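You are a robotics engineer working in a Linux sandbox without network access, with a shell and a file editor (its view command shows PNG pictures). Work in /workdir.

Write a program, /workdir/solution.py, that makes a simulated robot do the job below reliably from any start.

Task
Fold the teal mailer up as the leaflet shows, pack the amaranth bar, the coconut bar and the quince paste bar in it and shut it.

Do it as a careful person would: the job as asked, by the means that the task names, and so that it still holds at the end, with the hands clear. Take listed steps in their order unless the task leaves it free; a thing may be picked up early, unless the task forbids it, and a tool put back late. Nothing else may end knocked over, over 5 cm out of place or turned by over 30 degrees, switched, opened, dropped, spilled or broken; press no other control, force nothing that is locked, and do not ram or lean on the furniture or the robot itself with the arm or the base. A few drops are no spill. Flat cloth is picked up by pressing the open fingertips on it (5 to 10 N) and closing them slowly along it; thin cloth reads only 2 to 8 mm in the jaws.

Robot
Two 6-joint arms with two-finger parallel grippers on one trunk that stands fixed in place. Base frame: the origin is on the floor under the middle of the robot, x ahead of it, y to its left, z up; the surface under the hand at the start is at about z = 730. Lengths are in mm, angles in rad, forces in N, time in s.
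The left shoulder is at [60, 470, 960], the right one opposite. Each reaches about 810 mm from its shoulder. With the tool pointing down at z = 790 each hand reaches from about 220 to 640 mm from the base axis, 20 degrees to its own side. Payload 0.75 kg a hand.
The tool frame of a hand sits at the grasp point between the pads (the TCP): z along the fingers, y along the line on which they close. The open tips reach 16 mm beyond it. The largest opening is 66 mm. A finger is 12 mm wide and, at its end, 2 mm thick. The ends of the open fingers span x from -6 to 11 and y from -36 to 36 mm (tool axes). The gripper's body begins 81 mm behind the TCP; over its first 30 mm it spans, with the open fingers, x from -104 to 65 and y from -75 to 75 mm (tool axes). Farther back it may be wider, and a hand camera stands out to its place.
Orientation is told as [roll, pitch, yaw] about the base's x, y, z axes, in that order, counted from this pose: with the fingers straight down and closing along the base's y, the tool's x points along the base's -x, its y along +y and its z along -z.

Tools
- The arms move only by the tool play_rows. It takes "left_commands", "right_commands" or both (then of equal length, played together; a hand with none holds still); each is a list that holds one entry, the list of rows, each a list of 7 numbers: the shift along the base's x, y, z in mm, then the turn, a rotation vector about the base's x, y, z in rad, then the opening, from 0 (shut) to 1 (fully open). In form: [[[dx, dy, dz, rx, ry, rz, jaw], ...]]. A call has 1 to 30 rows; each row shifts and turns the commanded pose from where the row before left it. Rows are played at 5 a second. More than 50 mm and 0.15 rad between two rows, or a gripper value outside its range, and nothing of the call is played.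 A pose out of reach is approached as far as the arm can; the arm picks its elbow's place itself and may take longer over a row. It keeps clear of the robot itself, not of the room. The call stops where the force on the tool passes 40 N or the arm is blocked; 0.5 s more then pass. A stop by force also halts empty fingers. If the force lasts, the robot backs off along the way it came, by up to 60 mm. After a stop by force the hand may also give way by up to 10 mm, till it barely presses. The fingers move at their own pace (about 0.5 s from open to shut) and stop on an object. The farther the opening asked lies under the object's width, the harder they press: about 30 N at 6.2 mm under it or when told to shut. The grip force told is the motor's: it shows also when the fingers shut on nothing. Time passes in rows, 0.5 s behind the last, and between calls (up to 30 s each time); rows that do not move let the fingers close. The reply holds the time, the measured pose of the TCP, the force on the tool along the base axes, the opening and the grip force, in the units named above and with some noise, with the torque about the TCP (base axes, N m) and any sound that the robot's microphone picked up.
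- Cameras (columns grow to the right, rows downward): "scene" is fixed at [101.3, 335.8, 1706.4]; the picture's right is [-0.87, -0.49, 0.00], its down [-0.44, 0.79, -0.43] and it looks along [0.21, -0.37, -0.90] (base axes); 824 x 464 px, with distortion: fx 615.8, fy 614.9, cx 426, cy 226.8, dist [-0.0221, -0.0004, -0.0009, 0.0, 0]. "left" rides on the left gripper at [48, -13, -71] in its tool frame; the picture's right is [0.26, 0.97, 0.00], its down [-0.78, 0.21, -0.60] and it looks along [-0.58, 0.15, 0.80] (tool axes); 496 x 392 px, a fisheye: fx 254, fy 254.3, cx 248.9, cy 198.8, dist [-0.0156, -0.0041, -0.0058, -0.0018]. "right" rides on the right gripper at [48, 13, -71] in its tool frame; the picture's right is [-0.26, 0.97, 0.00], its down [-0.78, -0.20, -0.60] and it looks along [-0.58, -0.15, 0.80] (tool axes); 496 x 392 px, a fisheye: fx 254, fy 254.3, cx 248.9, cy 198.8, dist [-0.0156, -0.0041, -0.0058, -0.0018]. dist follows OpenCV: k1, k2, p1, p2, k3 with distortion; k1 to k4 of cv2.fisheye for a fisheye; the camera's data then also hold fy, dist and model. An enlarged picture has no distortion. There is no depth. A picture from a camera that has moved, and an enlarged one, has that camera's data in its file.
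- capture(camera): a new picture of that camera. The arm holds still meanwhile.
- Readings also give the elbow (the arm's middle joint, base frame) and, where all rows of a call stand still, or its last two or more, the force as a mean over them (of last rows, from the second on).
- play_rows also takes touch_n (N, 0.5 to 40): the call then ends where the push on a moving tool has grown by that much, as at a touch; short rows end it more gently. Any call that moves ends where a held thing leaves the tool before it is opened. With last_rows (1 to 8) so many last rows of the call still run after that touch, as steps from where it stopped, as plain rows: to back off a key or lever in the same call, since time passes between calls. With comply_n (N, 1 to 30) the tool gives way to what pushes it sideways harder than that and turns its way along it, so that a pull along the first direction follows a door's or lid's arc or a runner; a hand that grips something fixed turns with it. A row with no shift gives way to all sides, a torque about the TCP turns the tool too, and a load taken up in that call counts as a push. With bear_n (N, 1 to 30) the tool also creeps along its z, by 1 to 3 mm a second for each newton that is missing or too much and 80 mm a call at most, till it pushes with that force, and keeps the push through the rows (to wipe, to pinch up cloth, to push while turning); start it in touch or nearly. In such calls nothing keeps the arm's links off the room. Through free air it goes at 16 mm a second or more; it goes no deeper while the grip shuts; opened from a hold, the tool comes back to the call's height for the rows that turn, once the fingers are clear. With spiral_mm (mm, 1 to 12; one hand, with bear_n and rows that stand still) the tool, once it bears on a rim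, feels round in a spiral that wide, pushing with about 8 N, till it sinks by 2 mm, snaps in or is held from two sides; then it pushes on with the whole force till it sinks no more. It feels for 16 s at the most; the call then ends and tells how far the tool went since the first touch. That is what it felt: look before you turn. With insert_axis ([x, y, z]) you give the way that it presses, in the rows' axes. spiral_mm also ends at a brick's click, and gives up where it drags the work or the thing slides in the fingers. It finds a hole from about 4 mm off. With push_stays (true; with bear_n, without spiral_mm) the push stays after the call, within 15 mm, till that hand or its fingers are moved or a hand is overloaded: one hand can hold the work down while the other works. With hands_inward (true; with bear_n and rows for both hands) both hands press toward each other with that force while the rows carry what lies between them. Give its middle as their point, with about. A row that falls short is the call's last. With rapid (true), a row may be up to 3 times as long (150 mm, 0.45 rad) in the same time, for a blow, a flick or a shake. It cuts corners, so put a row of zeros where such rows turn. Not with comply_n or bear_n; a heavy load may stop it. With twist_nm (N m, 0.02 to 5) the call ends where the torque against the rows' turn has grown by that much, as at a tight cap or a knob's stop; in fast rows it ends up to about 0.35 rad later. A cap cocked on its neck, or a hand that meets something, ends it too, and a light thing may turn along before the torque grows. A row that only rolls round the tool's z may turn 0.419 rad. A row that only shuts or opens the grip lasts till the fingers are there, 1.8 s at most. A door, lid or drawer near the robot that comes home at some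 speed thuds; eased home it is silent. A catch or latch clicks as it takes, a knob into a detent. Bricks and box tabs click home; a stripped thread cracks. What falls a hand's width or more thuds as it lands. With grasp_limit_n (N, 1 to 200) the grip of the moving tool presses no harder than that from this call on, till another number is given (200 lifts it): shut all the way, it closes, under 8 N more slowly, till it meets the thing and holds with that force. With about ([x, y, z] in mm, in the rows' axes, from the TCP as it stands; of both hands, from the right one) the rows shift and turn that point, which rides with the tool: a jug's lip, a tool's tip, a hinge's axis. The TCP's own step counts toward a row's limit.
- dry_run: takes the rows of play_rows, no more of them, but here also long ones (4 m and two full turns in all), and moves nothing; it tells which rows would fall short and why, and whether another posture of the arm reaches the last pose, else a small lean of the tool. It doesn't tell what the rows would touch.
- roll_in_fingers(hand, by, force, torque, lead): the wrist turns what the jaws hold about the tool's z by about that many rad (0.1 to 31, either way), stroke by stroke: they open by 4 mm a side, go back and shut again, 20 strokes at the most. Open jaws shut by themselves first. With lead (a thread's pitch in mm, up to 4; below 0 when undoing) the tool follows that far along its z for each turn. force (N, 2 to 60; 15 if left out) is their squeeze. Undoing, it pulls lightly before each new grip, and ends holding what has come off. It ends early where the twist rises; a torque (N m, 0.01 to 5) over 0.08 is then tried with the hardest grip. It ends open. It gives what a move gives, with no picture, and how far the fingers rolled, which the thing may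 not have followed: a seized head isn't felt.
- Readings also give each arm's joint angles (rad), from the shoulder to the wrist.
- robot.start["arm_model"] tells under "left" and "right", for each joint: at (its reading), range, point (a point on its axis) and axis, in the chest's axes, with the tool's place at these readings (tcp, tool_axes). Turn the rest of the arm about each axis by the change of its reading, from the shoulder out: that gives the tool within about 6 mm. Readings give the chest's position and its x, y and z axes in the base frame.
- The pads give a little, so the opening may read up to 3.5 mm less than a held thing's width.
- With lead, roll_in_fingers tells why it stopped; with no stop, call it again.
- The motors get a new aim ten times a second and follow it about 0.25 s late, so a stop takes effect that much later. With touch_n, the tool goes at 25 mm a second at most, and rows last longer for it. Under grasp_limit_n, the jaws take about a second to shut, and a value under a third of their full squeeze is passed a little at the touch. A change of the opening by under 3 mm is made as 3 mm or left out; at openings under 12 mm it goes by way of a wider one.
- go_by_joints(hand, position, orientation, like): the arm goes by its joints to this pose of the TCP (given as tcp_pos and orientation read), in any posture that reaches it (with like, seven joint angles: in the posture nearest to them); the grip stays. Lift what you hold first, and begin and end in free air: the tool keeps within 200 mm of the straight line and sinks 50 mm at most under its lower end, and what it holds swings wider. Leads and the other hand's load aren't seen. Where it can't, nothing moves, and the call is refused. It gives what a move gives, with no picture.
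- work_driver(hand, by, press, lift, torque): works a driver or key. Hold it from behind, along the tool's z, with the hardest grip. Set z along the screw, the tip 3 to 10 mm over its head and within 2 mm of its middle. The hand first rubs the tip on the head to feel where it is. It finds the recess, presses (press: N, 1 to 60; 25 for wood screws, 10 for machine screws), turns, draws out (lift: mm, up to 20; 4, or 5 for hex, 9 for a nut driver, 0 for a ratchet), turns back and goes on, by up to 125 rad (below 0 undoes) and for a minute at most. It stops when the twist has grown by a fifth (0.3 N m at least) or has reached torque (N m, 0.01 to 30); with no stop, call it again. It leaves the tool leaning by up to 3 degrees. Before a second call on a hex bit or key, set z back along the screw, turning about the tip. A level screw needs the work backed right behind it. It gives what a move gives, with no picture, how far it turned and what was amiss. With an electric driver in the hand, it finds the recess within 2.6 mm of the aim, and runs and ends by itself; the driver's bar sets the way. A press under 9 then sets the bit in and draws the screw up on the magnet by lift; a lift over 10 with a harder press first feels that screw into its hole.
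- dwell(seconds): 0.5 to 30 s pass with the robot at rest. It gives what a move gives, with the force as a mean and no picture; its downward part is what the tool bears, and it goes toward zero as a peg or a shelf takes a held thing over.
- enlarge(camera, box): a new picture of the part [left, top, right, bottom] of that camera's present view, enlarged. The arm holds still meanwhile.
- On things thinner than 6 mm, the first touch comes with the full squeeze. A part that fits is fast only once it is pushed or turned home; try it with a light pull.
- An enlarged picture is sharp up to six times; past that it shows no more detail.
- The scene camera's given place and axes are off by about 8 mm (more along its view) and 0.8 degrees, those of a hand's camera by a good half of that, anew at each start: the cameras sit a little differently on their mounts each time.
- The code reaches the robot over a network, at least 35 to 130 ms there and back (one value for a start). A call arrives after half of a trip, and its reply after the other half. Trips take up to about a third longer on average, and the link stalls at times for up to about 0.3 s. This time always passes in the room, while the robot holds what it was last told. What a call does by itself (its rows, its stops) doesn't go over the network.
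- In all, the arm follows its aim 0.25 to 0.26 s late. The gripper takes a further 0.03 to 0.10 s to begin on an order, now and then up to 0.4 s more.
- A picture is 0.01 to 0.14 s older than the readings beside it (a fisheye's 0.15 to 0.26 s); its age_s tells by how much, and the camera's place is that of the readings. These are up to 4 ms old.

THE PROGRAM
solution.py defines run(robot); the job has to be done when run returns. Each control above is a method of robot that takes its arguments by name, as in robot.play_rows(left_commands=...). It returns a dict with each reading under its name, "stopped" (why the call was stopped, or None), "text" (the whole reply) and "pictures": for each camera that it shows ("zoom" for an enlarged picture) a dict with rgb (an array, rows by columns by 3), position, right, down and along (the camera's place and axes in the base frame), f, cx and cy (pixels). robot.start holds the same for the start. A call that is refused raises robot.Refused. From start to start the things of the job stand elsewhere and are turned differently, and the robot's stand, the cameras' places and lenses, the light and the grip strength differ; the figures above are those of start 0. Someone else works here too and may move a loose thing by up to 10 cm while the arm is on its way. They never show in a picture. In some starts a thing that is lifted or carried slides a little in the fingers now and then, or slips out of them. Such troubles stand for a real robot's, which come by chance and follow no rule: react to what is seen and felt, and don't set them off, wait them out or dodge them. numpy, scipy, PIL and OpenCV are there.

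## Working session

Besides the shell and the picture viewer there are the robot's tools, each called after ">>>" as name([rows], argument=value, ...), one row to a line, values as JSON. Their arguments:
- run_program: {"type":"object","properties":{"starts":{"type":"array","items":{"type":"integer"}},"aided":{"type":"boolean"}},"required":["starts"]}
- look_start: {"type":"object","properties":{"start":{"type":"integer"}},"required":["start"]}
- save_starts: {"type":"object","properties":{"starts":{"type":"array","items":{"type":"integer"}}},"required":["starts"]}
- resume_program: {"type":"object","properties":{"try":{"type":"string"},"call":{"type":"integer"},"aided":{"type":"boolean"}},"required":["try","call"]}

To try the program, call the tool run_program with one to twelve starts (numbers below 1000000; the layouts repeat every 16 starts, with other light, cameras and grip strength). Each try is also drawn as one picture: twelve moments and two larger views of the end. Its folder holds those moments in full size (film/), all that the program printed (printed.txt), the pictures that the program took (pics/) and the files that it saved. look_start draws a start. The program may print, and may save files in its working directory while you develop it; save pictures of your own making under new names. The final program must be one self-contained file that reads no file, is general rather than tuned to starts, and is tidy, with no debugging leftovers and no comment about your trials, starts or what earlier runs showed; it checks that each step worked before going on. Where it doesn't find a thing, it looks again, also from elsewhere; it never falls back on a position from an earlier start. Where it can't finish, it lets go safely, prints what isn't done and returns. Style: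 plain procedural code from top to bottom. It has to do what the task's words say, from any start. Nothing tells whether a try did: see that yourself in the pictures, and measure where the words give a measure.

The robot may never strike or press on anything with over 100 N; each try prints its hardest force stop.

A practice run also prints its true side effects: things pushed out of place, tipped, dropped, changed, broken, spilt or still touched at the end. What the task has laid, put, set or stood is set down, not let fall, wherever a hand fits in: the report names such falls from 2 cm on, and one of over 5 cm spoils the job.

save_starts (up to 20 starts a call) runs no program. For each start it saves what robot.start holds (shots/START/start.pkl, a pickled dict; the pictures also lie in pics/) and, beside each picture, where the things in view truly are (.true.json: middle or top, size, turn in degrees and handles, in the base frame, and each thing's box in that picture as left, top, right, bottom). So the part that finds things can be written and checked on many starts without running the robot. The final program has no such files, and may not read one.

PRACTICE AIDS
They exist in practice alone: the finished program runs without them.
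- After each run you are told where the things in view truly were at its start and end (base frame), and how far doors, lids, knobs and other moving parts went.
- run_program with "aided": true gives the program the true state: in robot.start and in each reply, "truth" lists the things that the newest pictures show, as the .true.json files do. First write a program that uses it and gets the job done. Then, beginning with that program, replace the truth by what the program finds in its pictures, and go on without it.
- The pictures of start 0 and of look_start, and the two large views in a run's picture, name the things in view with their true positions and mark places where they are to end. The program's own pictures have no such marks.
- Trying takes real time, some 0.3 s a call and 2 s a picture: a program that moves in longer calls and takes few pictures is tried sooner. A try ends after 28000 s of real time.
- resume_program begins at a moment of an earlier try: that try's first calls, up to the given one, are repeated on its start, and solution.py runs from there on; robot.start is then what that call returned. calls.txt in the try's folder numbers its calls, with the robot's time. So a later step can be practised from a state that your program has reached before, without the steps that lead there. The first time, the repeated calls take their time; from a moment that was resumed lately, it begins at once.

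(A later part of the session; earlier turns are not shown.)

```bash
cd /workdir; cat src/i_bars.py src/j_pack.py
```

```text
# ---------------------------------------------------------------- finding the bars

BAR_HEIGHT = 16.
# From where the left camera looks over the table: x, y, the hand's lean and the side to which it leans.
OUTLOOKS = [(440, 130, 0, 90), (440, 220, 0, 90), (520, 150, 25, 130), (320, 170, 0, 130), (450, 30, 22, 120), (300, 40, 0, 150)]
BARS = {'amaranth bar': SimpleNamespace(size=np.array([90., 36]), grip=8, hues=(.55, 9), end_hue=.9),
        'coconut bar': SimpleNamespace(size=np.array([90., 32]), grip=8, hues=(-9, -.15), end_hue=-.45),
        'quince paste bar': SimpleNamespace(size=np.array([80., 36]), grip=4.5, hues=(-.2, 9), end_hue=.35)}


def level_of(name):
    """How many bars lie under this one."""
    return 1 + level_of(world.set_on[name]) if name in world.set_on else 0


def rectangle(pose, size):
    return pose[:2] + np.array([(-.5, -.5), (.5, -.5), (.5, .5), (-.5, .5)]) * size @ about_z(pose[2])[:2, :2].T


def cells_under(polygons):
    cells = np.zeros(GRID.shape[:2], np.uint8)
    for polygon in polygons:
        cv2.fillPoly(cells, [np.round((polygon - GRID[0, 0])[:, ::-1] / GRID_STEP).astype(np.int32)], 1)
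    return cells > 0


def bar_cells(name, pose, margin):
    return cells_under([rectangle(pose, BARS[name].size + margin)])


def footprint(size, yaw):
    """A rectangle's share of each cell, on a small grid round its middle."""
    cells = (np.stack(np.indices((41, 41)), -1) - 20) * GRID_STEP @ about_z(yaw)[:2, :2]
    return np.clip((np.divide(size, 2) - np.abs(cells)) / GRID_STEP + .5, 0, 1).prod(2).astype(np.float32)


def frame(outer, inner, yaw):
    """Weights that take the mean over a rectangle without its middle."""
    weights = footprint(outer, yaw) - footprint(inner, yaw)
    return weights / weights.sum()


def summed(image, pattern):
    return cv2.filter2D(image.astype(np.float32), -1, pattern, borderType=cv2.BORDER_CONSTANT)


def fit_bar(picture, camera, colour, size, start):
    """Refine a bar's x, y, yaw and height over the table; gives them and the share of its outline that fits."""
    rim = np.array([(u, v, 0, 0, np.sign(v), 0) for v in (-.5, .5) for u in np.linspace(-.42, .42, 10)]
                   + [(u, v, 0, np.sign(u), 0, 0) for u in (-.5, .5) for v in np.linspace(-.35, .35, 6)]) * [*size, 1, 1, 1, 1]

    def outline(x):
        points, out = rim[:, :3] @ about_z(x[2]).T + [x[0], x[1], table_height() + x[3]], rim[:, 3:] @ about_z(x[2]).T
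        points[:, 2] += BAR_HEIGHT * (((camera[0] - points) * out).sum(1) < 0)
        pixels = project(picture, points, camera)
        tangent = project(picture, points + np.cross(UP, out), camera) - pixels
        return pixels, np.column_stack([-tangent[:, 1], tangent[:, 0]]) / np.linalg.norm(tangent, axis=1)[:, None]

    def misses(x):
        return ((outline(x)[0] - targets) * outward).sum(1)[found] / scale

    distance = np.linalg.norm([*start[:2], table_height() + start[3]] - camera[0])
    scale, pose = picture['f'] / distance, start
    for reach in (10, 5, 2.5):
        pixels, outward = outline(pose)
        ways = find_edges(colour, pixels, outward, np.full(len(rim), max(reach * scale, 2.5)))
        targets = pixels + outward * np.nan_to_num(ways)[:, None]
        found = ~np.isnan(ways) & (sample(picture['free'], (targets + 2 * outward)[None])[0] > distance)
        pose = least_squares(lambda x: np.r_[misses(x), (x - start) / [20, 20, .2, 3]], pose,
                             loss='cauchy', x_scale=[1, 1, .02, 2]).x
    return pose, (np.abs(misses(pose)) < .8 + 1 / scale).sum() / len(rim)


def laid_out(image, picture, camera, height):
    return from_above(np.where(picture['free'] < 9999, np.nan, image).astype(np.float32), picture, camera, height)


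def bare_table(picture, camera):
    """Per cell: 1 where the picture shows the bare table or the mailer, 0 where something else, nan where nothing."""
    channels = np.array(picture['channels'])
    bright = np.log(channels.mean(0) + 30)
    even = cv2.morphologyEx(bright, cv2.MORPH_GRADIENT, np.ones((3, 3))) < .13
    grey = np.ptp(channels, axis=0) < .14 * (channels.max(0) + 25)
    return laid_out((even & grey) | (picture['teal'][1] > .2), picture, camera, table_height())


def bar_in(picture, camera, name, expected):
    """A bar's x, y, yaw and height in a picture, and a mark for them: about 1.3 for a clear view, 0 if it is not seen.

    It is sought on the `expected` number of bars, on one and on none."""
    (_, green, blue), bar = picture['channels'], BARS[name]
    hue = (green - blue) / picture['warm'][0].clip(1)
    colour = [image * ((hue > bar.hues[0]) & (hue < bar.hues[1])) for image in picture['warm']]
    cluttered = np.nan_to_num(1 - bare_table(picture, camera), nan=.4)
    yaws, found = np.radians(np.arange(0, 180, 10)), [(None, 0)]
    for level in {expected, 1, 0}:
        amount, share, yellow = (np.nan_to_num(laid_out(image, picture, camera, table_height() + (level + .7) * BAR_HEIGHT))
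                                 for image in (*colour, hue * colour[0]))
        scores = [summed(share.clip(0, .4), frame((86, 35), (62, 19), yaw) - frame((112, 57), (96, 43), yaw))
                  - .2 * summed(cluttered, frame((135, 85), (115, 65), yaw)) for yaw in yaws]
        best = np.max(scores, 0) * (np.linalg.norm(GRID - camera[0][:2], axis=2) < 380)
        for cell in map(tuple, np.argwhere((best > .08) & (best == cv2.dilate(best, np.ones((13, 13), np.uint8))))):
            yaw = yaws[np.argmax([score[cell] for score in scores])]
            ends, label = frame((80, 22), (56, 22), yaw), frame((36, 12), (0, 0), yaw)
            end_hue = summed(yellow, ends)[cell] / max(summed(amount, ends)[cell], 1)
            if (bar is min(BARS.values(), key=lambda bar: abs(bar.end_hue - end_hue))
                    and summed(share, label)[cell] < .8 * summed(share, ends)[cell]):
                pose, fitting = fit_bar(picture, camera, colour, bar.size, np.array([*GRID[cell], yaw, level * BAR_HEIGHT]))
                if abs(pose[3] - level * BAR_HEIGHT) < 20:
                    found.append((pose, fitting + best[cell] - .1 * (level != expected)))
    pose, mark = max(found, key=lambda pair: pair[1])
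    return pose, mark * (mark > .8)


def seek_bars(names):
    """Look over the table till these bars are seen; gives the pose and mark of each that is, and the maps of bare table."""
    found, maps = {}, []
    for x, y, lean, side in OUTLOOKS:
        travel(LEFT, np.array([x, y, 990. - lean]), leaning(lean, side, side), 1)
        picture, camera = hand_view(LEFT)
        maps.append(bare_table(picture, camera))
        for name in names:
            pose, mark = bar_in(picture, camera, name, level_of(name))
            if mark > found.get(name, (0, 0))[1]:
                found[name] = pose[:3], mark
        if len(maps) > 1 and all(found.get(name, (0, 0))[1] > 1 for name in names):
            break
    return found, maps


def find_bars():
    """The poses of the bars that lie open on the table, and the cells of bare table."""
    names = [name for name in BARS if name not in [*world.packed, *world.set_on.values()]]
    found, maps = seek_bars(names)
    if not found:
        world.set_on.clear()
        raise Amiss(f'the {" and the ".join(names)} can not be seen')
    bars = {}
    for name in sorted(found, key=lambda name: -found[name][1]):        # of two that overlap, the clearer is on top
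        if not any((bar_cells(name, found[name][0], -12) & bar_cells(other, bars[other], -12)).any() for other in bars):
            bars[name] = found[name][0]
    world.bar_points = np.array([(*point, table_height() + (level_of(name) + 1) * BAR_HEIGHT)
                                 for name, pose in bars.items() for point in GRID[bar_cells(name, pose, 0)][::5]])
    return bars, table_top(maps)


def table_top(maps):
    """The largest bare patch in these maps, with what lies on it."""
    bare = np.nansum(maps, 0) > .6 * np.isfinite(maps).sum(0)
    bare = cv2.morphologyEx(bare.astype(np.uint8), cv2.MORPH_OPEN, np.ones((7, 7), np.uint8))
    labels = cv2.connectedComponents(cv2.morphologyEx(bare, cv2.MORPH_CLOSE, np.ones((3, 3), np.uint8)))[1]
    return labels == np.bincount(labels[labels > 0], minlength=1).argmax()


# ---------------------------------------------------------------- moving the bars

OPEN_BOX = {'front': 86, 'back': 90, 'lid': -42, 'tuck': 85, 'left wing': 95, 'right wing': 95,
            **latched(LEFT), **latched(RIGHT), **{name: 90 for name in PANELS if 'ear' in name}}
OPEN_BOX_POINTS = edge_points(OPEN_BOX)[0][::5] @ about_z(FACING).T + [*PACK_PLACE[:2], TABLE]
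LEVEL_LEANS = (22, 32, 40)                      # how far the hand may lean to set a bar on the floor, on one bar, on two
PLATFORM_POINTS = np.array([(x, y, 833) for x in (130, 168) for y in range(-300, 401, 25)], float)
# Ways to take a bar, the plainest first: the hand's lean along it, its lean beside it, and how far it is askew.
GRIPS = sorted(product(range(0, 41, 8), range(-10, 11, 5), (0, 12, -12, 24, -24)), key=lambda grip: np.abs(grip) @ (1, 3, 2.5))
CARRY_HEIGHT = 79.                              # of the fingertips, for a bar to pass over the box's wall
GRIP_HEIGHT = 2.5                               # of the fingertips' lowest corner over a bar's underside


def work_zone():
    """The cells that the blank will cover on its way, and the fingers beside its left edge."""
    stations = [(*box.centre[:2], FACING - off_place(TUCK_PLACE)[1]), TUCK_PLACE, FRONT_PLACE, EAR_PLACE]
    poses = np.vstack([np.linspace(start, end, 16) for start, end in zip(stations, stations[1:])])
    return cells_under([pose[:2] + panel.outline @ about_z(pose[2])[:2, :2].T for pose in poses for panel in PANELS.values()]
                       + [rectangle(SIDE_PLACES[LEFT] + (-35, 222, 0), (40, 40))])


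def bar_turn(pose, lean, side_lean=0):
    """The hand across a bar, leant along it and beside it towards the shoulder."""
    home = np.degrees(np.arctan2(*(shoulder(LEFT)[:2] - pose[:2])[::-1]))
    along, across = (home + (np.degrees(pose[2]) + turn - home + 90) % 180 - 90 for turn in (0, 90))
    return tilt(side_lean, across) @ leaning(lean, along, along)


def grip_point(place, turn, level):
    """Where the fingertips are when they hold a bar whose middle is over this place."""
    foot = np.array([*place[:2], table_height() + level * BAR_HEIGHT + GRIP_HEIGHT])
    return foot + turn[:, 2] * [4, 4, 0] - toe(turn, .55) * UP


def can_take(pose, turn, obstacles, level=0):
    tip = grip_point(pose, turn, level)
    return (in_easy_reach(LEFT, tip, turn) and in_easy_reach(LEFT, tip - 90 * turn[:, 2], turn)
            and is_clear(HAND_BODY + OPEN_FINGERS, tip, turn, np.vstack([obstacles, PLATFORM_POINTS])))


def packing_lean(pose):
    """The least lean at which a bar can be taken beside the open box and set down in it."""
    return next((lean for lean in range(14, 41, 2) if can_take(pose, bar_turn(pose, lean), OPEN_BOX_POINTS)), 99)


def free_places(name, bars, table, zone, limit, nearest=False):
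    """Goals outside the zone from which a bar can be packed with no more than this lean, the snuggest or nearest first."""
    size, places = BARS[name].size, []
    barred = (zone | ~(table | bar_cells(name, bars[name], 24)) | (GRID[..., 0] < PLATFORM)
              | cells_under([rectangle(bars[other], BARS[other].size + (8, 30)) for other in bars if other != name]))
    for yaw in np.radians(np.arange(0, 180, 15)):
        free = summed(barred, footprint(size + 26, yaw)) < 1
        worth = (-np.linalg.norm(GRID - bars[name][:2], axis=2) if nearest
                 else summed(barred, footprint(size + 50, yaw)))
        places += [(worth[cell], *GRID[cell], yaw) for cell in zip(*np.nonzero(free))
                   if np.linalg.norm(GRID[cell] - shoulder(LEFT)[:2]) < 670]
    for _, *pose in sorted(places, reverse=True)[:1500]:
        if packing_lean(np.array(pose)) <= limit:
            yield np.array(pose), None


def carrying_turns(name, pose, goal, level):
    """The least leant turns with which the hand can take a bar and set it down at the goal, or None.

    A bar that is taken askew lines up with the fingers about half way."""
    obstacles = edge_points(box.angles)[0][::5] @ box.turn.T + box.centre
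    for lean, side_lean, skew in GRIPS:
        askew = pose + (0, 0, np.radians(skew))
        turn = bar_turn(askew, lean, side_lean)
        if can_take(pose, turn, obstacles, level_of(name)):
            turned = about_z(heading(bar_turn(goal, 0)) - heading(bar_turn(askew, 0)) + np.radians(skew) / 2) @ turn
            if can_take(goal, turned, obstacles, level):
                return turn, turned
    return None


def sight_bar(name, pose, turn):
    """Look at a bar from where the hand will come down on it; gives its exact pose and how many bars high it lies."""
    level = level_of(name)
    travel(LEFT, grip_point(pose, turn, level) - 90 * turn[:, 2], turn, 1)
    arms[LEFT].offset = np.zeros(3)
    seen, mark = bar_in(*hand_view(LEFT), name, level)
    saw_bar(name, seen, mark)  #D
    if not mark or np.linalg.norm(seen[:2] - pose[:2]) > 25 or abs(np.sin(seen[2] - pose[2])) > .3:
        raise Amiss(f'the {name} is no longer where it was seen')
    if abs(seen[3] - level * BAR_HEIGHT) > .55 * BAR_HEIGHT:
        level = max(round(seen[3] / BAR_HEIGHT), 0)
        world.set_on.pop(name, None)
    arms[LEFT].offset = np.clip(level * BAR_HEIGHT - seen[3], -5, 5) * UP
    return np.array([*seen[:2], pose[2] + np.arctan(np.tan(seen[2] - pose[2]))]), level


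def take_bar(name, pose, turn):
    """Grip a bar by its long sides, on a stack well above the bar under it; gives how many bar heights higher that is."""
    (seen, level), width = sight_bar(name, pose, turn), BARS[name].size[1]
    turn, higher = about_z(seen[2] - pose[2]) @ turn, .28 if level else 0
    tip = grip_point(seen, turn, level + higher)
    place_tip(LEFT, tip - 30 * turn[:, 2], turn, (width + 26) / OPENING, tries=1)
    place_tip(LEFT, tip + 4 * UP, tries=1)
    set_jaw(LEFT, (width + 12) / OPENING)       # leant sideways, a wide open finger would stand on the table
    place_tip(LEFT, tip)
    world.carried, world.last_taken, world.taken_at = name, name, (tip, turn)
    set_jaw(LEFT, 0, grasp_limit_n=BARS[name].grip)
    bar_shot(name, 'gripped')  #D
    check_load()
    world.set_on.pop(name, None)
    return higher


def holds_bar():
    return world.reply['left_gripper_force'] > 1.2 and world.reply['left_width'] > BARS[world.carried].size[1] - 10


def check_load():
    if not holds_bar():
        raise Amiss(f'the {world.carried} is not in the fingers')


def let_go_bar():
    set_jaw(LEFT, (BARS[world.carried].size[1] + 8) / OPENING)
    world.carried = None


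def set_down(tip):
    """Lower the carried bar till it stands, open the fingers a little and leave."""
    place_tip(LEFT, tip + 7 * UP, tries=1, step=10)
    check_load()
    touch_down(LEFT, tip + UP, .5)
    bar_shot(world.carried, 'down')  #D
    name = world.carried  #D
    let_go_bar()
    draw_back(LEFT, 90, 12)
    bar_shot(name, 'left')  #D


def move_bar(name, bars, goals):
    """Carry a bar to the first goal that can be reached: a pose, and the bar that lies there or None."""
    for goal, under in goals:
        level = level_of(under) + 1 if under else 0
        turns = carrying_turns(name, bars[name], goal, level)
        if turns:
            break
    else:
        raise Amiss(f'there is no handy place for the {name}')
    if under:
        goal, below = sight_bar(under, goal, turns[1])
        level = below + 1
    higher = take_bar(name, bars[name], turns[0])
    tip, height = grip_point(goal, turns[1], level + higher), 16 + BAR_HEIGHT * (1 + max(map(level_of, BARS)))
    lift(LEFT, height, 12)
    move(LEFT, tip + (height - level * BAR_HEIGHT) * UP, turn=turns[1], step=16)
    set_down(tip)
    if under:
        world.set_on[name] = under


def stands_out(name, under):
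    """Whether a bar's ends can be told by their colour from a bar under it."""
    return not BARS[name].hues[0] < BARS[under].end_hue < BARS[name].hues[1]


def clear_work_zone():
    """Set the bars that are in the blank's way aside: on the table where there is room, else on another bar."""
    zone = work_zone()
    for _ in range(2 * len(BARS)):
        bars, table = find_bars()
        in_way = [name for name in bars if (zone & bar_cells(name, bars[name], 10)).any()]
        if not in_way:
            return stand_aside(LEFT)
        name = max(in_way, key=lambda name: bars[name][0])
        move_bar(name, bars, chain(free_places(name, bars, table, zone, LEVEL_LEANS[0]),
                                   [(bars[other], other) for other in bars if other not in in_way and stands_out(name, other)],
                                   free_places(name, bars, table, zone, LEVEL_LEANS[-1])))
    raise Amiss('bars are still in the way')


def take_next_bar(limit):
    """Take the bar that lies handiest; if it needs more lean than this, first bring it nearer.

    Gives the hand's lean and how much higher than usual it grips."""
    for _ in range(3):
        bars, table = find_bars()
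        name = min(bars, key=lambda name: packing_lean(bars[name]))
        lean = packing_lean(bars[name])
        if lean <= limit:
            return lean, take_bar(name, bars[name], bar_turn(bars[name], lean))
        zone = cells_under([rectangle(np.append(box.centre[:2], 0), (420, 260))])
        move_bar(name, bars, free_places(name, bars, table, zone, 18, nearest=True))
    raise Amiss('no bar lies handy')


def is_in_box(pose):
    return (np.abs(in_box(np.append(pose[:2], 0))[:2]) < (50, 40)).all()


def look_into_box():
    """Measure the open box from over it; if the bar last taken is seen to lie on top in it, it counts as packed."""
    travel(LEFT, at(-30, -22, 105), tool(LEFT, 18, 0, 0), 1)
    picture = look(LEFT)

    def mark_in_box(name, level):
        pose, mark = bar_in(picture, hand_camera(LEFT), name, level)
        saw_bar(name, pose, mark)  #D
        return mark if mark and is_in_box(pose) else 0

    name, level = world.last_taken, len(world.packed)
    if name and name not in world.packed and mark_in_box(name, level) > (level and mark_in_box(world.packed[-1], level - 1)):
        world.packed.append(name)


def pack_bar(level):
    """Set one more bar in the middle of the box, on the `level` bars that are there."""
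    beside_box = at(-150, -22, 120), tool(LEFT, 18, 0, 0), 1
    travel(LEFT, *beside_box)
    look_into_box()
    offset = arms[LEFT].offset
    travel(LEFT, *beside_box)
    if len(world.packed) > level:
        return
    lean, higher = take_next_bar(LEVEL_LEANS[level])
    name, turn, arms[LEFT].offset = world.carried, tool(LEFT, lean, 0, 0), offset
    lift(LEFT, table_height() + CARRY_HEIGHT - tip_pose(LEFT)[0][2], 14)
    move(LEFT, at(-150, -22, CARRY_HEIGHT), at(-20, -18, CARRY_HEIGHT), turn=turn, step=16)
    tip = grip_point(at(0, -2, 0), turn, level + higher) + 2 * HALF_CARD * UP
    place_tip(LEFT, tip - (box.centre[2] + 66 - tip[2]) * turn[:, 2] / -turn[2, 2] * [.4, .4, 1], tries=1)
    set_down(tip)
    look_into_box()
    travel(LEFT, *beside_box)
    if name not in world.packed:
        note('NOT SEEN IN BOX')  #D
        if any(mark > 1 and not is_in_box(pose) for pose, mark in seek_bars([name])[0].values()):
            raise Amiss(f'the {name} is not in the box')
        world.packed.append(name)
```

```bash
cd /workdir; cat src/h_lid.py src/k_main.py dev/harness.py dev/g1.py dev/g2.py
```

```text
# ---------------------------------------------------------------- the lid

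def fold_wing(hand):
    """Push a wing round with the shut fingers, which turn along with it."""
    hold_front(OTHER[hand], LID_PLACE)
    name = hand + ' wing'

    def pose(angle, give=0, gap=0):
        toward = np.interp(angle, [20, 130], [30, -16])
        turn = tool(hand, 64, toward, 88 + toward)
        return touching(name, own(hand, 110, 148), {name: angle, 'lid': box.angles['lid'] + give}, turn, gap), turn

    for _ in range(3):
        tip, turn = pose(0, 0, 10)
        travel(hand, at(*own(hand, 220, 40, 150)), turn, 0)
        travel(hand, tip - 40 * turn[:, 2], turn)
        measure(hand, 'lid', -18, 18, 3)
        place_tip(hand, *pose(0, 0, 10), tries=1)
        stops = ((0, 0), (20, 8), (45, 10), (70, 7), (90, 3), (115, -2), (140, -6), (158, -8))
        play({hand: [row for stop in stops for row in rows_to(hand, *pose(*stop), step=9)]})
        shot(hand, 'bent')  #D
        wait(15)
        move(hand, *[pose(angle, -4, 3)[0] for angle in (135, 110, 85)], step=12)
        draw_back(hand, 70)
        box.angles[name] = 95
        if measure(hand, name, 0, 100, 5) > 85:
            return stand_by(hand)
    raise Amiss(f'the {name} does not stay folded')


def open_lid():
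    """Bend the lid back by a wing's edge, so that a hand fits into the box."""
    hold_front(RIGHT, LID_PLACE)
    turn = tool(LEFT, 64, 0, 88)

    def against(lid, gap=0):
        return on_panel('left wing', own(LEFT, 131 + gap, 168), {'lid': lid}) + 20 * turn[:, 2]

    travel(LEFT, against(box.angles['lid'], 12) - 90 * turn[:, 2], turn, 0)
    first = measure(LEFT, 'lid', -50, 20, 3)
    place_tip(LEFT, against(first, 12), tries=1)
    move(LEFT, *map(against, np.linspace(first, -88, 9)), step=9)
    shot(LEFT, 'bent')  #D
    wait(5)
    move(LEFT, *[against(lid, 5) for lid in np.linspace(-88, -30, 4)], step=12)
    draw_back(LEFT, 90)
    box.angles['lid'] = -45
    if measure(LEFT, 'lid', -70, 20, 3) > -36:
        raise Amiss('the lid does not stay open')
    stand_by(LEFT)
    hold_front(RIGHT, PACK_PLACE)
    let_go_front()
    stand_aside(RIGHT)


def tip_lid():
    """Push the wide open lid forward till it stays leaning over the box."""
    turn, first = tool(RIGHT, 64, 15, -75), box.angles['lid'] - 10

    def against(lid, gap=0):
        return touching('lid', (48, 185, 0), {'lid': lid}, turn, gap)

    travel(RIGHT, against(first, 8) - 110 * turn[:, 2], turn, 0)
    look(RIGHT)
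    place_tip(RIGHT, against(first, 8), tries=1)
    move(RIGHT, *map(against, np.linspace(first, 74, 9)), step=10)
    shot(RIGHT, 'tipped')  #D
    move(RIGHT, *[against(lid, 4) for lid in (52, 30)], step=12)
    draw_back(RIGHT, 80)
    box.angles['lid'] = 29
    if measure(RIGHT, 'lid', -10, 45, 3) < 14:
        raise Amiss('the lid does not stay forward')


def astride_lid(lid, tuck, wider=0):
    """The pose with one finger's end on the lid and the other's on the tuck flap."""
    angles = {'lid': lid, 'tuck': tuck}
    back, front = (on_panel(name, (10, y, -HALF_CARD), angles) for name, y in (('lid', 176), ('tuck', 235)))
    span = (back - front) @ box.turn
    width, slope = np.linalg.norm(span) + wider, np.degrees(np.arctan2(span[2], span[1]))
    turn = tool(RIGHT, np.interp(lid, [30, 70], [28, 6]), 0, 0, (slope, -90))
    return back + turn[:, 1] * width / 2, turn, min(width / OPENING, 1)


def on_lid(lid):
    """The pose with one finger's end on the lid and the other well outside the front wall."""
    turn = tool(RIGHT, 6, 0, 0, (9, -90))
    return on_panel('lid', (10, 176, -HALF_CARD), {'lid': lid}) + turn[:, 1] * 29, turn, 58 / OPENING


def closing_poses():
    """From just over the lid as it stands: bend the tuck flap in, lead it behind the front wall, press the lid down."""
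    lid, tuck = box.angles['lid'], box.angles['tuck']
    if lid > 64:
        return [on_lid(angle) for angle in (lid - 6, 82, 90)]
    stops = [*np.linspace((lid, tuck), (46, 119), 4)[1:], (55, 119), (63, 119), (70, 116)]
    return [astride_lid(lid, tuck, 8), *[astride_lid(*stop) for stop in stops], *map(on_lid, (75, 83, 90))]


def shut_lid():
    """Lead the lid down between the open fingers and keep it down till its crease has eased."""
    if not lies_at(PACK_PLACE, 16, 6):
        hold_front(RIGHT, PACK_PLACE)
        let_go_front()
    press_wall(LEFT, 10)
    if box.angles['lid'] < 14:
        tip_lid()
    tip, turn, jaw = closing_poses()[0]
    travel(RIGHT, at(130, 10, 200), turn, jaw)
    travel(RIGHT, tip - 15 * turn[:, 2] + 38 * UP, turn)
    measure(RIGHT, 'lid', 0, 90, 3)
    (first, *poses), ahead = closing_poses(), np.zeros(3)
    place_tip(RIGHT, *first, tries=1)
    box.angles.update(lid=42, tuck=76)          # as they spring back, should the lid not go down
    for tip, turn, jaw in poses:
        move(RIGHT, tip + ahead, turn=turn, jaw=jaw, step=5)
        lag = tip - tip_pose(RIGHT)[0]
        shot(RIGHT, f'lid, lag {np.round(lag @ box.turn)}', ['lid', 'tuck'])  #D
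        if lag[2] < -7:
            raise Amiss('something is in the way of the lid')
        ahead = np.clip(ahead + .6 * lag, -5, 5)
    move(RIGHT, push=-8 * UP)
    shot(RIGHT, 'down')  #D
    wait(30)
    move(RIGHT, push=np.zeros(3))
    lift(RIGHT, 28, 6)
    draw_back(RIGHT, 70)
    look(RIGHT, [{'lid': lid, 'tuck': 90 if lid > 64 else 76} for lid in range(30, 94, 3)])
    if box.angles['lid'] < 84:
        raise Amiss('the lid does not stay shut')
    move(LEFT, push=np.zeros(3))
    draw_back(LEFT, 90)
    stand_aside()


# ---------------------------------------------------------------- the job

STEPS = [('find the mailer', survey),
         ('make room on the table', clear_work_zone),
         ('crease the tuck flap', crease_tuck),
         ('lift the lid off the table', lift_back),
         ('raise the front', raise_front),
         ('raise the back', raise_back),
         ('fold the right back ear', fold_ear, RIGHT, 'back'),
         ('fold the right front ear', fold_ear, RIGHT, 'front'),
         ('fold the left back ear', fold_ear, LEFT, 'back'),
         ('fold the left front ear', fold_ear, LEFT, 'front'),
         ('set the back upright', straighten_back, LEFT),
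         ('raise the left side', raise_side, LEFT),
         ('roll the left side over', roll_side, LEFT),
         ('lean the lid clear of the right side', lean_lid),
         ('raise the right side', raise_side, RIGHT),
         ('roll the right side over', roll_side, RIGHT),
         ('fold the right wing', fold_wing, RIGHT),
         ('fold the left wing', fold_wing, LEFT),
         ('open the lid wide', open_lid),
         ('pack the first bar', pack_bar, 0),
         ('pack the second bar', pack_bar, 1),
         ('pack the third bar', pack_bar, 2),
         ('shut the lid', shut_lid)]


def clear_hands():
    """Let go of everything, a bar where it was taken, and bring both hands out of the way."""
    for hand in SIDE:
        resync(hand)
    if world.carried and holds_bar():
        tip, turn = world.taken_at
        move(LEFT, np.array([*tip_pose(LEFT)[0][:2], table_height() + CARRY_HEIGHT]))
        move(LEFT, np.array([*tip[:2], table_height() + CARRY_HEIGHT]), turn=turn, step=16)
        set_down(tip)
    elif world.carried:
        let_go_bar()
    for hand in sorted(SIDE, key=lambda hand: hand == world.holder):
        if 1 < world.reply[hand + '_width'] < 36:
            set_jaw(hand, (world.reply[hand + '_width'] + 22) / OPENING)
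        if tip_pose(hand)[0][2] < table_height() + 150:
            draw_back(hand, 100)
        if np.linalg.norm(in_box(tip_pose(hand)[0])[:2]) < 200 and box.angles.get('back', 0) > 45:
            stand_by(hand)
    world.holder = None
    stand_aside()


def attempt(goal, step, *details):
    """Do a step; if something is amiss, clear the hands, find the mailer anew and try again."""
    for again in range(5):
        try:
            if again:
                clear_hands()
                find_again(130, 30, doubts())
            step(*details)
            return True
        except (Amiss, world.robot.Refused) as trouble:
            print(f'{goal}: {trouble}')
            amiss(goal, trouble)  #D
    return False


def run(robot):
    begin(robot)
    for done, step in enumerate(STEPS):
        if not attempt(*step):
            attempt('let go', clear_hands)
            print('Not done:', '; '.join(goal for goal, *_ in STEPS[done:]))
            return

# ---- dev harness
import builtins, pickle, traceback, copy
np.set_printoptions(precision=1, suppress=True, linewidth=220)
_log = open('log.txt', 'w'); TRUTH = {}; REC = []; LEADLOG = []
def note(*a): builtins.print(*a, file=_log, flush=True)
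SHORT = {'back wall': 'back', 'front wall': 'front', 'lid': 'lid', 'tuck flap': 'tuck'}
for _h in SIDE:
    for _c, _d in (('outer wall', 'outer'), ('wall top', 'top'), ('inner wall', 'inner'), ('front ear', 'front ear'), ('back ear', 'back ear'), ('lid wing', 'wing')): SHORT[_h + ' ' + _c] = _h + ' ' + _d
def true_angles(): return {SHORT[k[12:]]: t['now'] for k, t in TRUTH.items() if 'now' in t and k[12:] in SHORT}
class Spy:
    def __init__(s, r, n=0):
        s.r, s.n, s.start, s.Refused = r, n, r.start, r.Refused; s.keep(r.start)
    def keep(s, r):
        for t in r.get('truth') or []: TRUTH[t['name']] = t
    def __getattr__(s, k):
        def f(**kw):
            s.n += 1; r = getattr(s.r, k)(**kw); s.keep(r)
            if k in ('capture', 'enlarge'):
                cam = kw['camera']
                try: pose = world.scene_camera if cam == 'scene' else hand_camera(cam)
                except Exception: pose = None
                REC.append(dict(n=s.n, kind=k, cam=cam, pose=pose, box=copy.deepcopy(vars(box)), truth=copy.deepcopy(TRUTH), fresh=[t['name'] for t in r.get('truth') or []], tips={h: tip_pose(h) for h in SIDE}, jaws={h: arms[h].jaw for h in SIDE}))
            else:
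                for l in r['text'].split('\n'):
                    if not l.startswith(('left', 'right', 'chest', 'clock', 'stops so')) and l.strip(): note('  TEXT', s.n, l[:200])
            return r
        return f
def short(a): return ' '.join(f"{''.join(w[0] for w in k.split()[:-1]).upper()}{k.split()[-1]}={v:.0f}" for k, v in a.items() if abs(v) > 1.5)
def brief(a): return ' '.join(f"{''.join(w[0] for w in k.split()[:-1]).upper()}{k.split()[-1]}={v:.0f}" for k, v in a.items())
def where():
    m = TRUTH.get('teal mailer'); return f"({m['centre'][0]:.0f},{m['centre'][1]:.0f},{m['yaw']:.0f},t{m['tilt']})" if m else ''
def changed(keys=()):
    a, told = true_angles(), vars(world).setdefault('told', {}); c = {k: v for k, v in a.items() if abs(v - told.get(k, 0)) > 1.5 or k in keys}; told.update(c); return brief(c)
def stamp(): return f'[{world.robot.n} t={world.reply["clock"]:.0f}]'
def tell(tag=''): note(stamp(), tag, f'est ({box.centre[0]:.0f},{box.centre[1]:.0f},{np.degrees(heading(box.turn)):.0f})', where(), changed())
def looked(hand, fitting, share, moved, angles):
    a = true_angles(); note(stamp(), ' look', hand[0], fitting, round(share, 2), np.round(moved).astype(int), where(), changed(), '| err', brief({k: angles.get(k, 0) - v for k, v in a.items() if abs(angles.get(k, 0) - v) > 5}))
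SHOTS = True
def shot(hand, tag, keys=()):
    if SHOTS: time.sleep(.2); world.robot.capture(camera=hand)
    note(stamp(), ' ', tag, changed(keys), where(), 'tip', np.round(in_box(tip_pose(hand)[0])).astype(int), 'miss', np.round((tip_pose(hand)[0] - tip_pose(hand, arms[hand].joints)[0]) @ box.turn).astype(int), 'F', np.round(np.array(world.reply[hand + '_ft_force']) @ box.turn).astype(int), 'w', world.reply[hand + '_width'])
def bar_true(name):
    t = TRUTH.get(name); return f"true {[round(v) for v in t['centre']]} {t['yaw']:.0f} t{t['tilt']}" if t else ''
def saw_bar(name, seen, mark): note(stamp(), ' saw', name[:3], *([np.round(seen[[0, 1, 3]]), round(np.degrees(seen[2]))] if mark else []), round(mark, 2), bar_true(name))
def bar_shot(name, tag):
    if SHOTS: time.sleep(.2); world.robot.capture(camera=LEFT)
    note(stamp(), ' ', name[:3], tag, bar_true(name), 'tip', np.round(tip_pose(LEFT)[0]), 'w', world.reply['left_width'], 'g', world.reply['left_gripper_force'], where(), changed())
class Halt(Exception): pass
MAXAMISS = 99
def amiss(goal, trouble):
    note(stamp(), 'AMISS', goal, '|', str(trouble)[:150], '| at', [f.name for f in traceback.extract_tb(trouble.__traceback__)][1:4]); world.amisses = vars(world).get('amisses', 0) + 1
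    if world.amisses > MAXAMISS: raise Halt()
def checkpoint(name):
    w = {k: v for k, v in vars(world).items() if k not in ('robot', 'reply', 'amisses')}
    pickle.dump(dict(world=w, box=vars(box), arms={h: vars(a) for h, a in arms.items()}, n=world.robot.n, truth=TRUTH), open(name + '.pkl', 'wb')); note('CHECKPOINT', name, 'after call', world.robot.n, 'clock', world.reply['clock'])
def resume(robot, path):
    d = pickle.load(open('/workdir/runs/' + path + '.pkl', 'rb')); TRUTH.update(d['truth'])
    vars(world).update(d['world']); vars(box).update(d['box'])
    for h in arms: vars(arms[h]).update(d['arms'][h])
    world.robot, world.reply = robot, robot.start; robot.n = d['n']
def steps(first=0, last=99):
    for i, step in list(enumerate(STEPS))[first:last + 1]:
        note('STEP', i, step[0])
        if not attempt(*step): return note('FAILED', i)
        checkpoint(f's{i + 1}')
    note('END', stamp(), where(), short(true_angles()))
def run(robot):
    try: body(Spy(robot))
    except Halt: note('HALTED')
    except Exception: note(traceback.format_exc())
    finally: pickle.dump(REC, open('rec.pkl', 'wb'))
import os
START = int(os.getcwd().split('start')[-1].split('_')[0])
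def cheat():
    m = TRUTH['teal mailer']; box.centre = np.array([*m['centre'][:2], box.centre[2]]); box.turn = about_z(np.radians(m['yaw'])); box.angles = {k: v for k, v in true_angles().items() if abs(v) > 1.5}
MAXAMISS = 5
def body(robot):
    begin(robot)
    steps()
MAXAMISS = 3
def body(robot):
    resume(robot, f'068_start{START}/s22'); world.last_taken = None
    steps(22)
```

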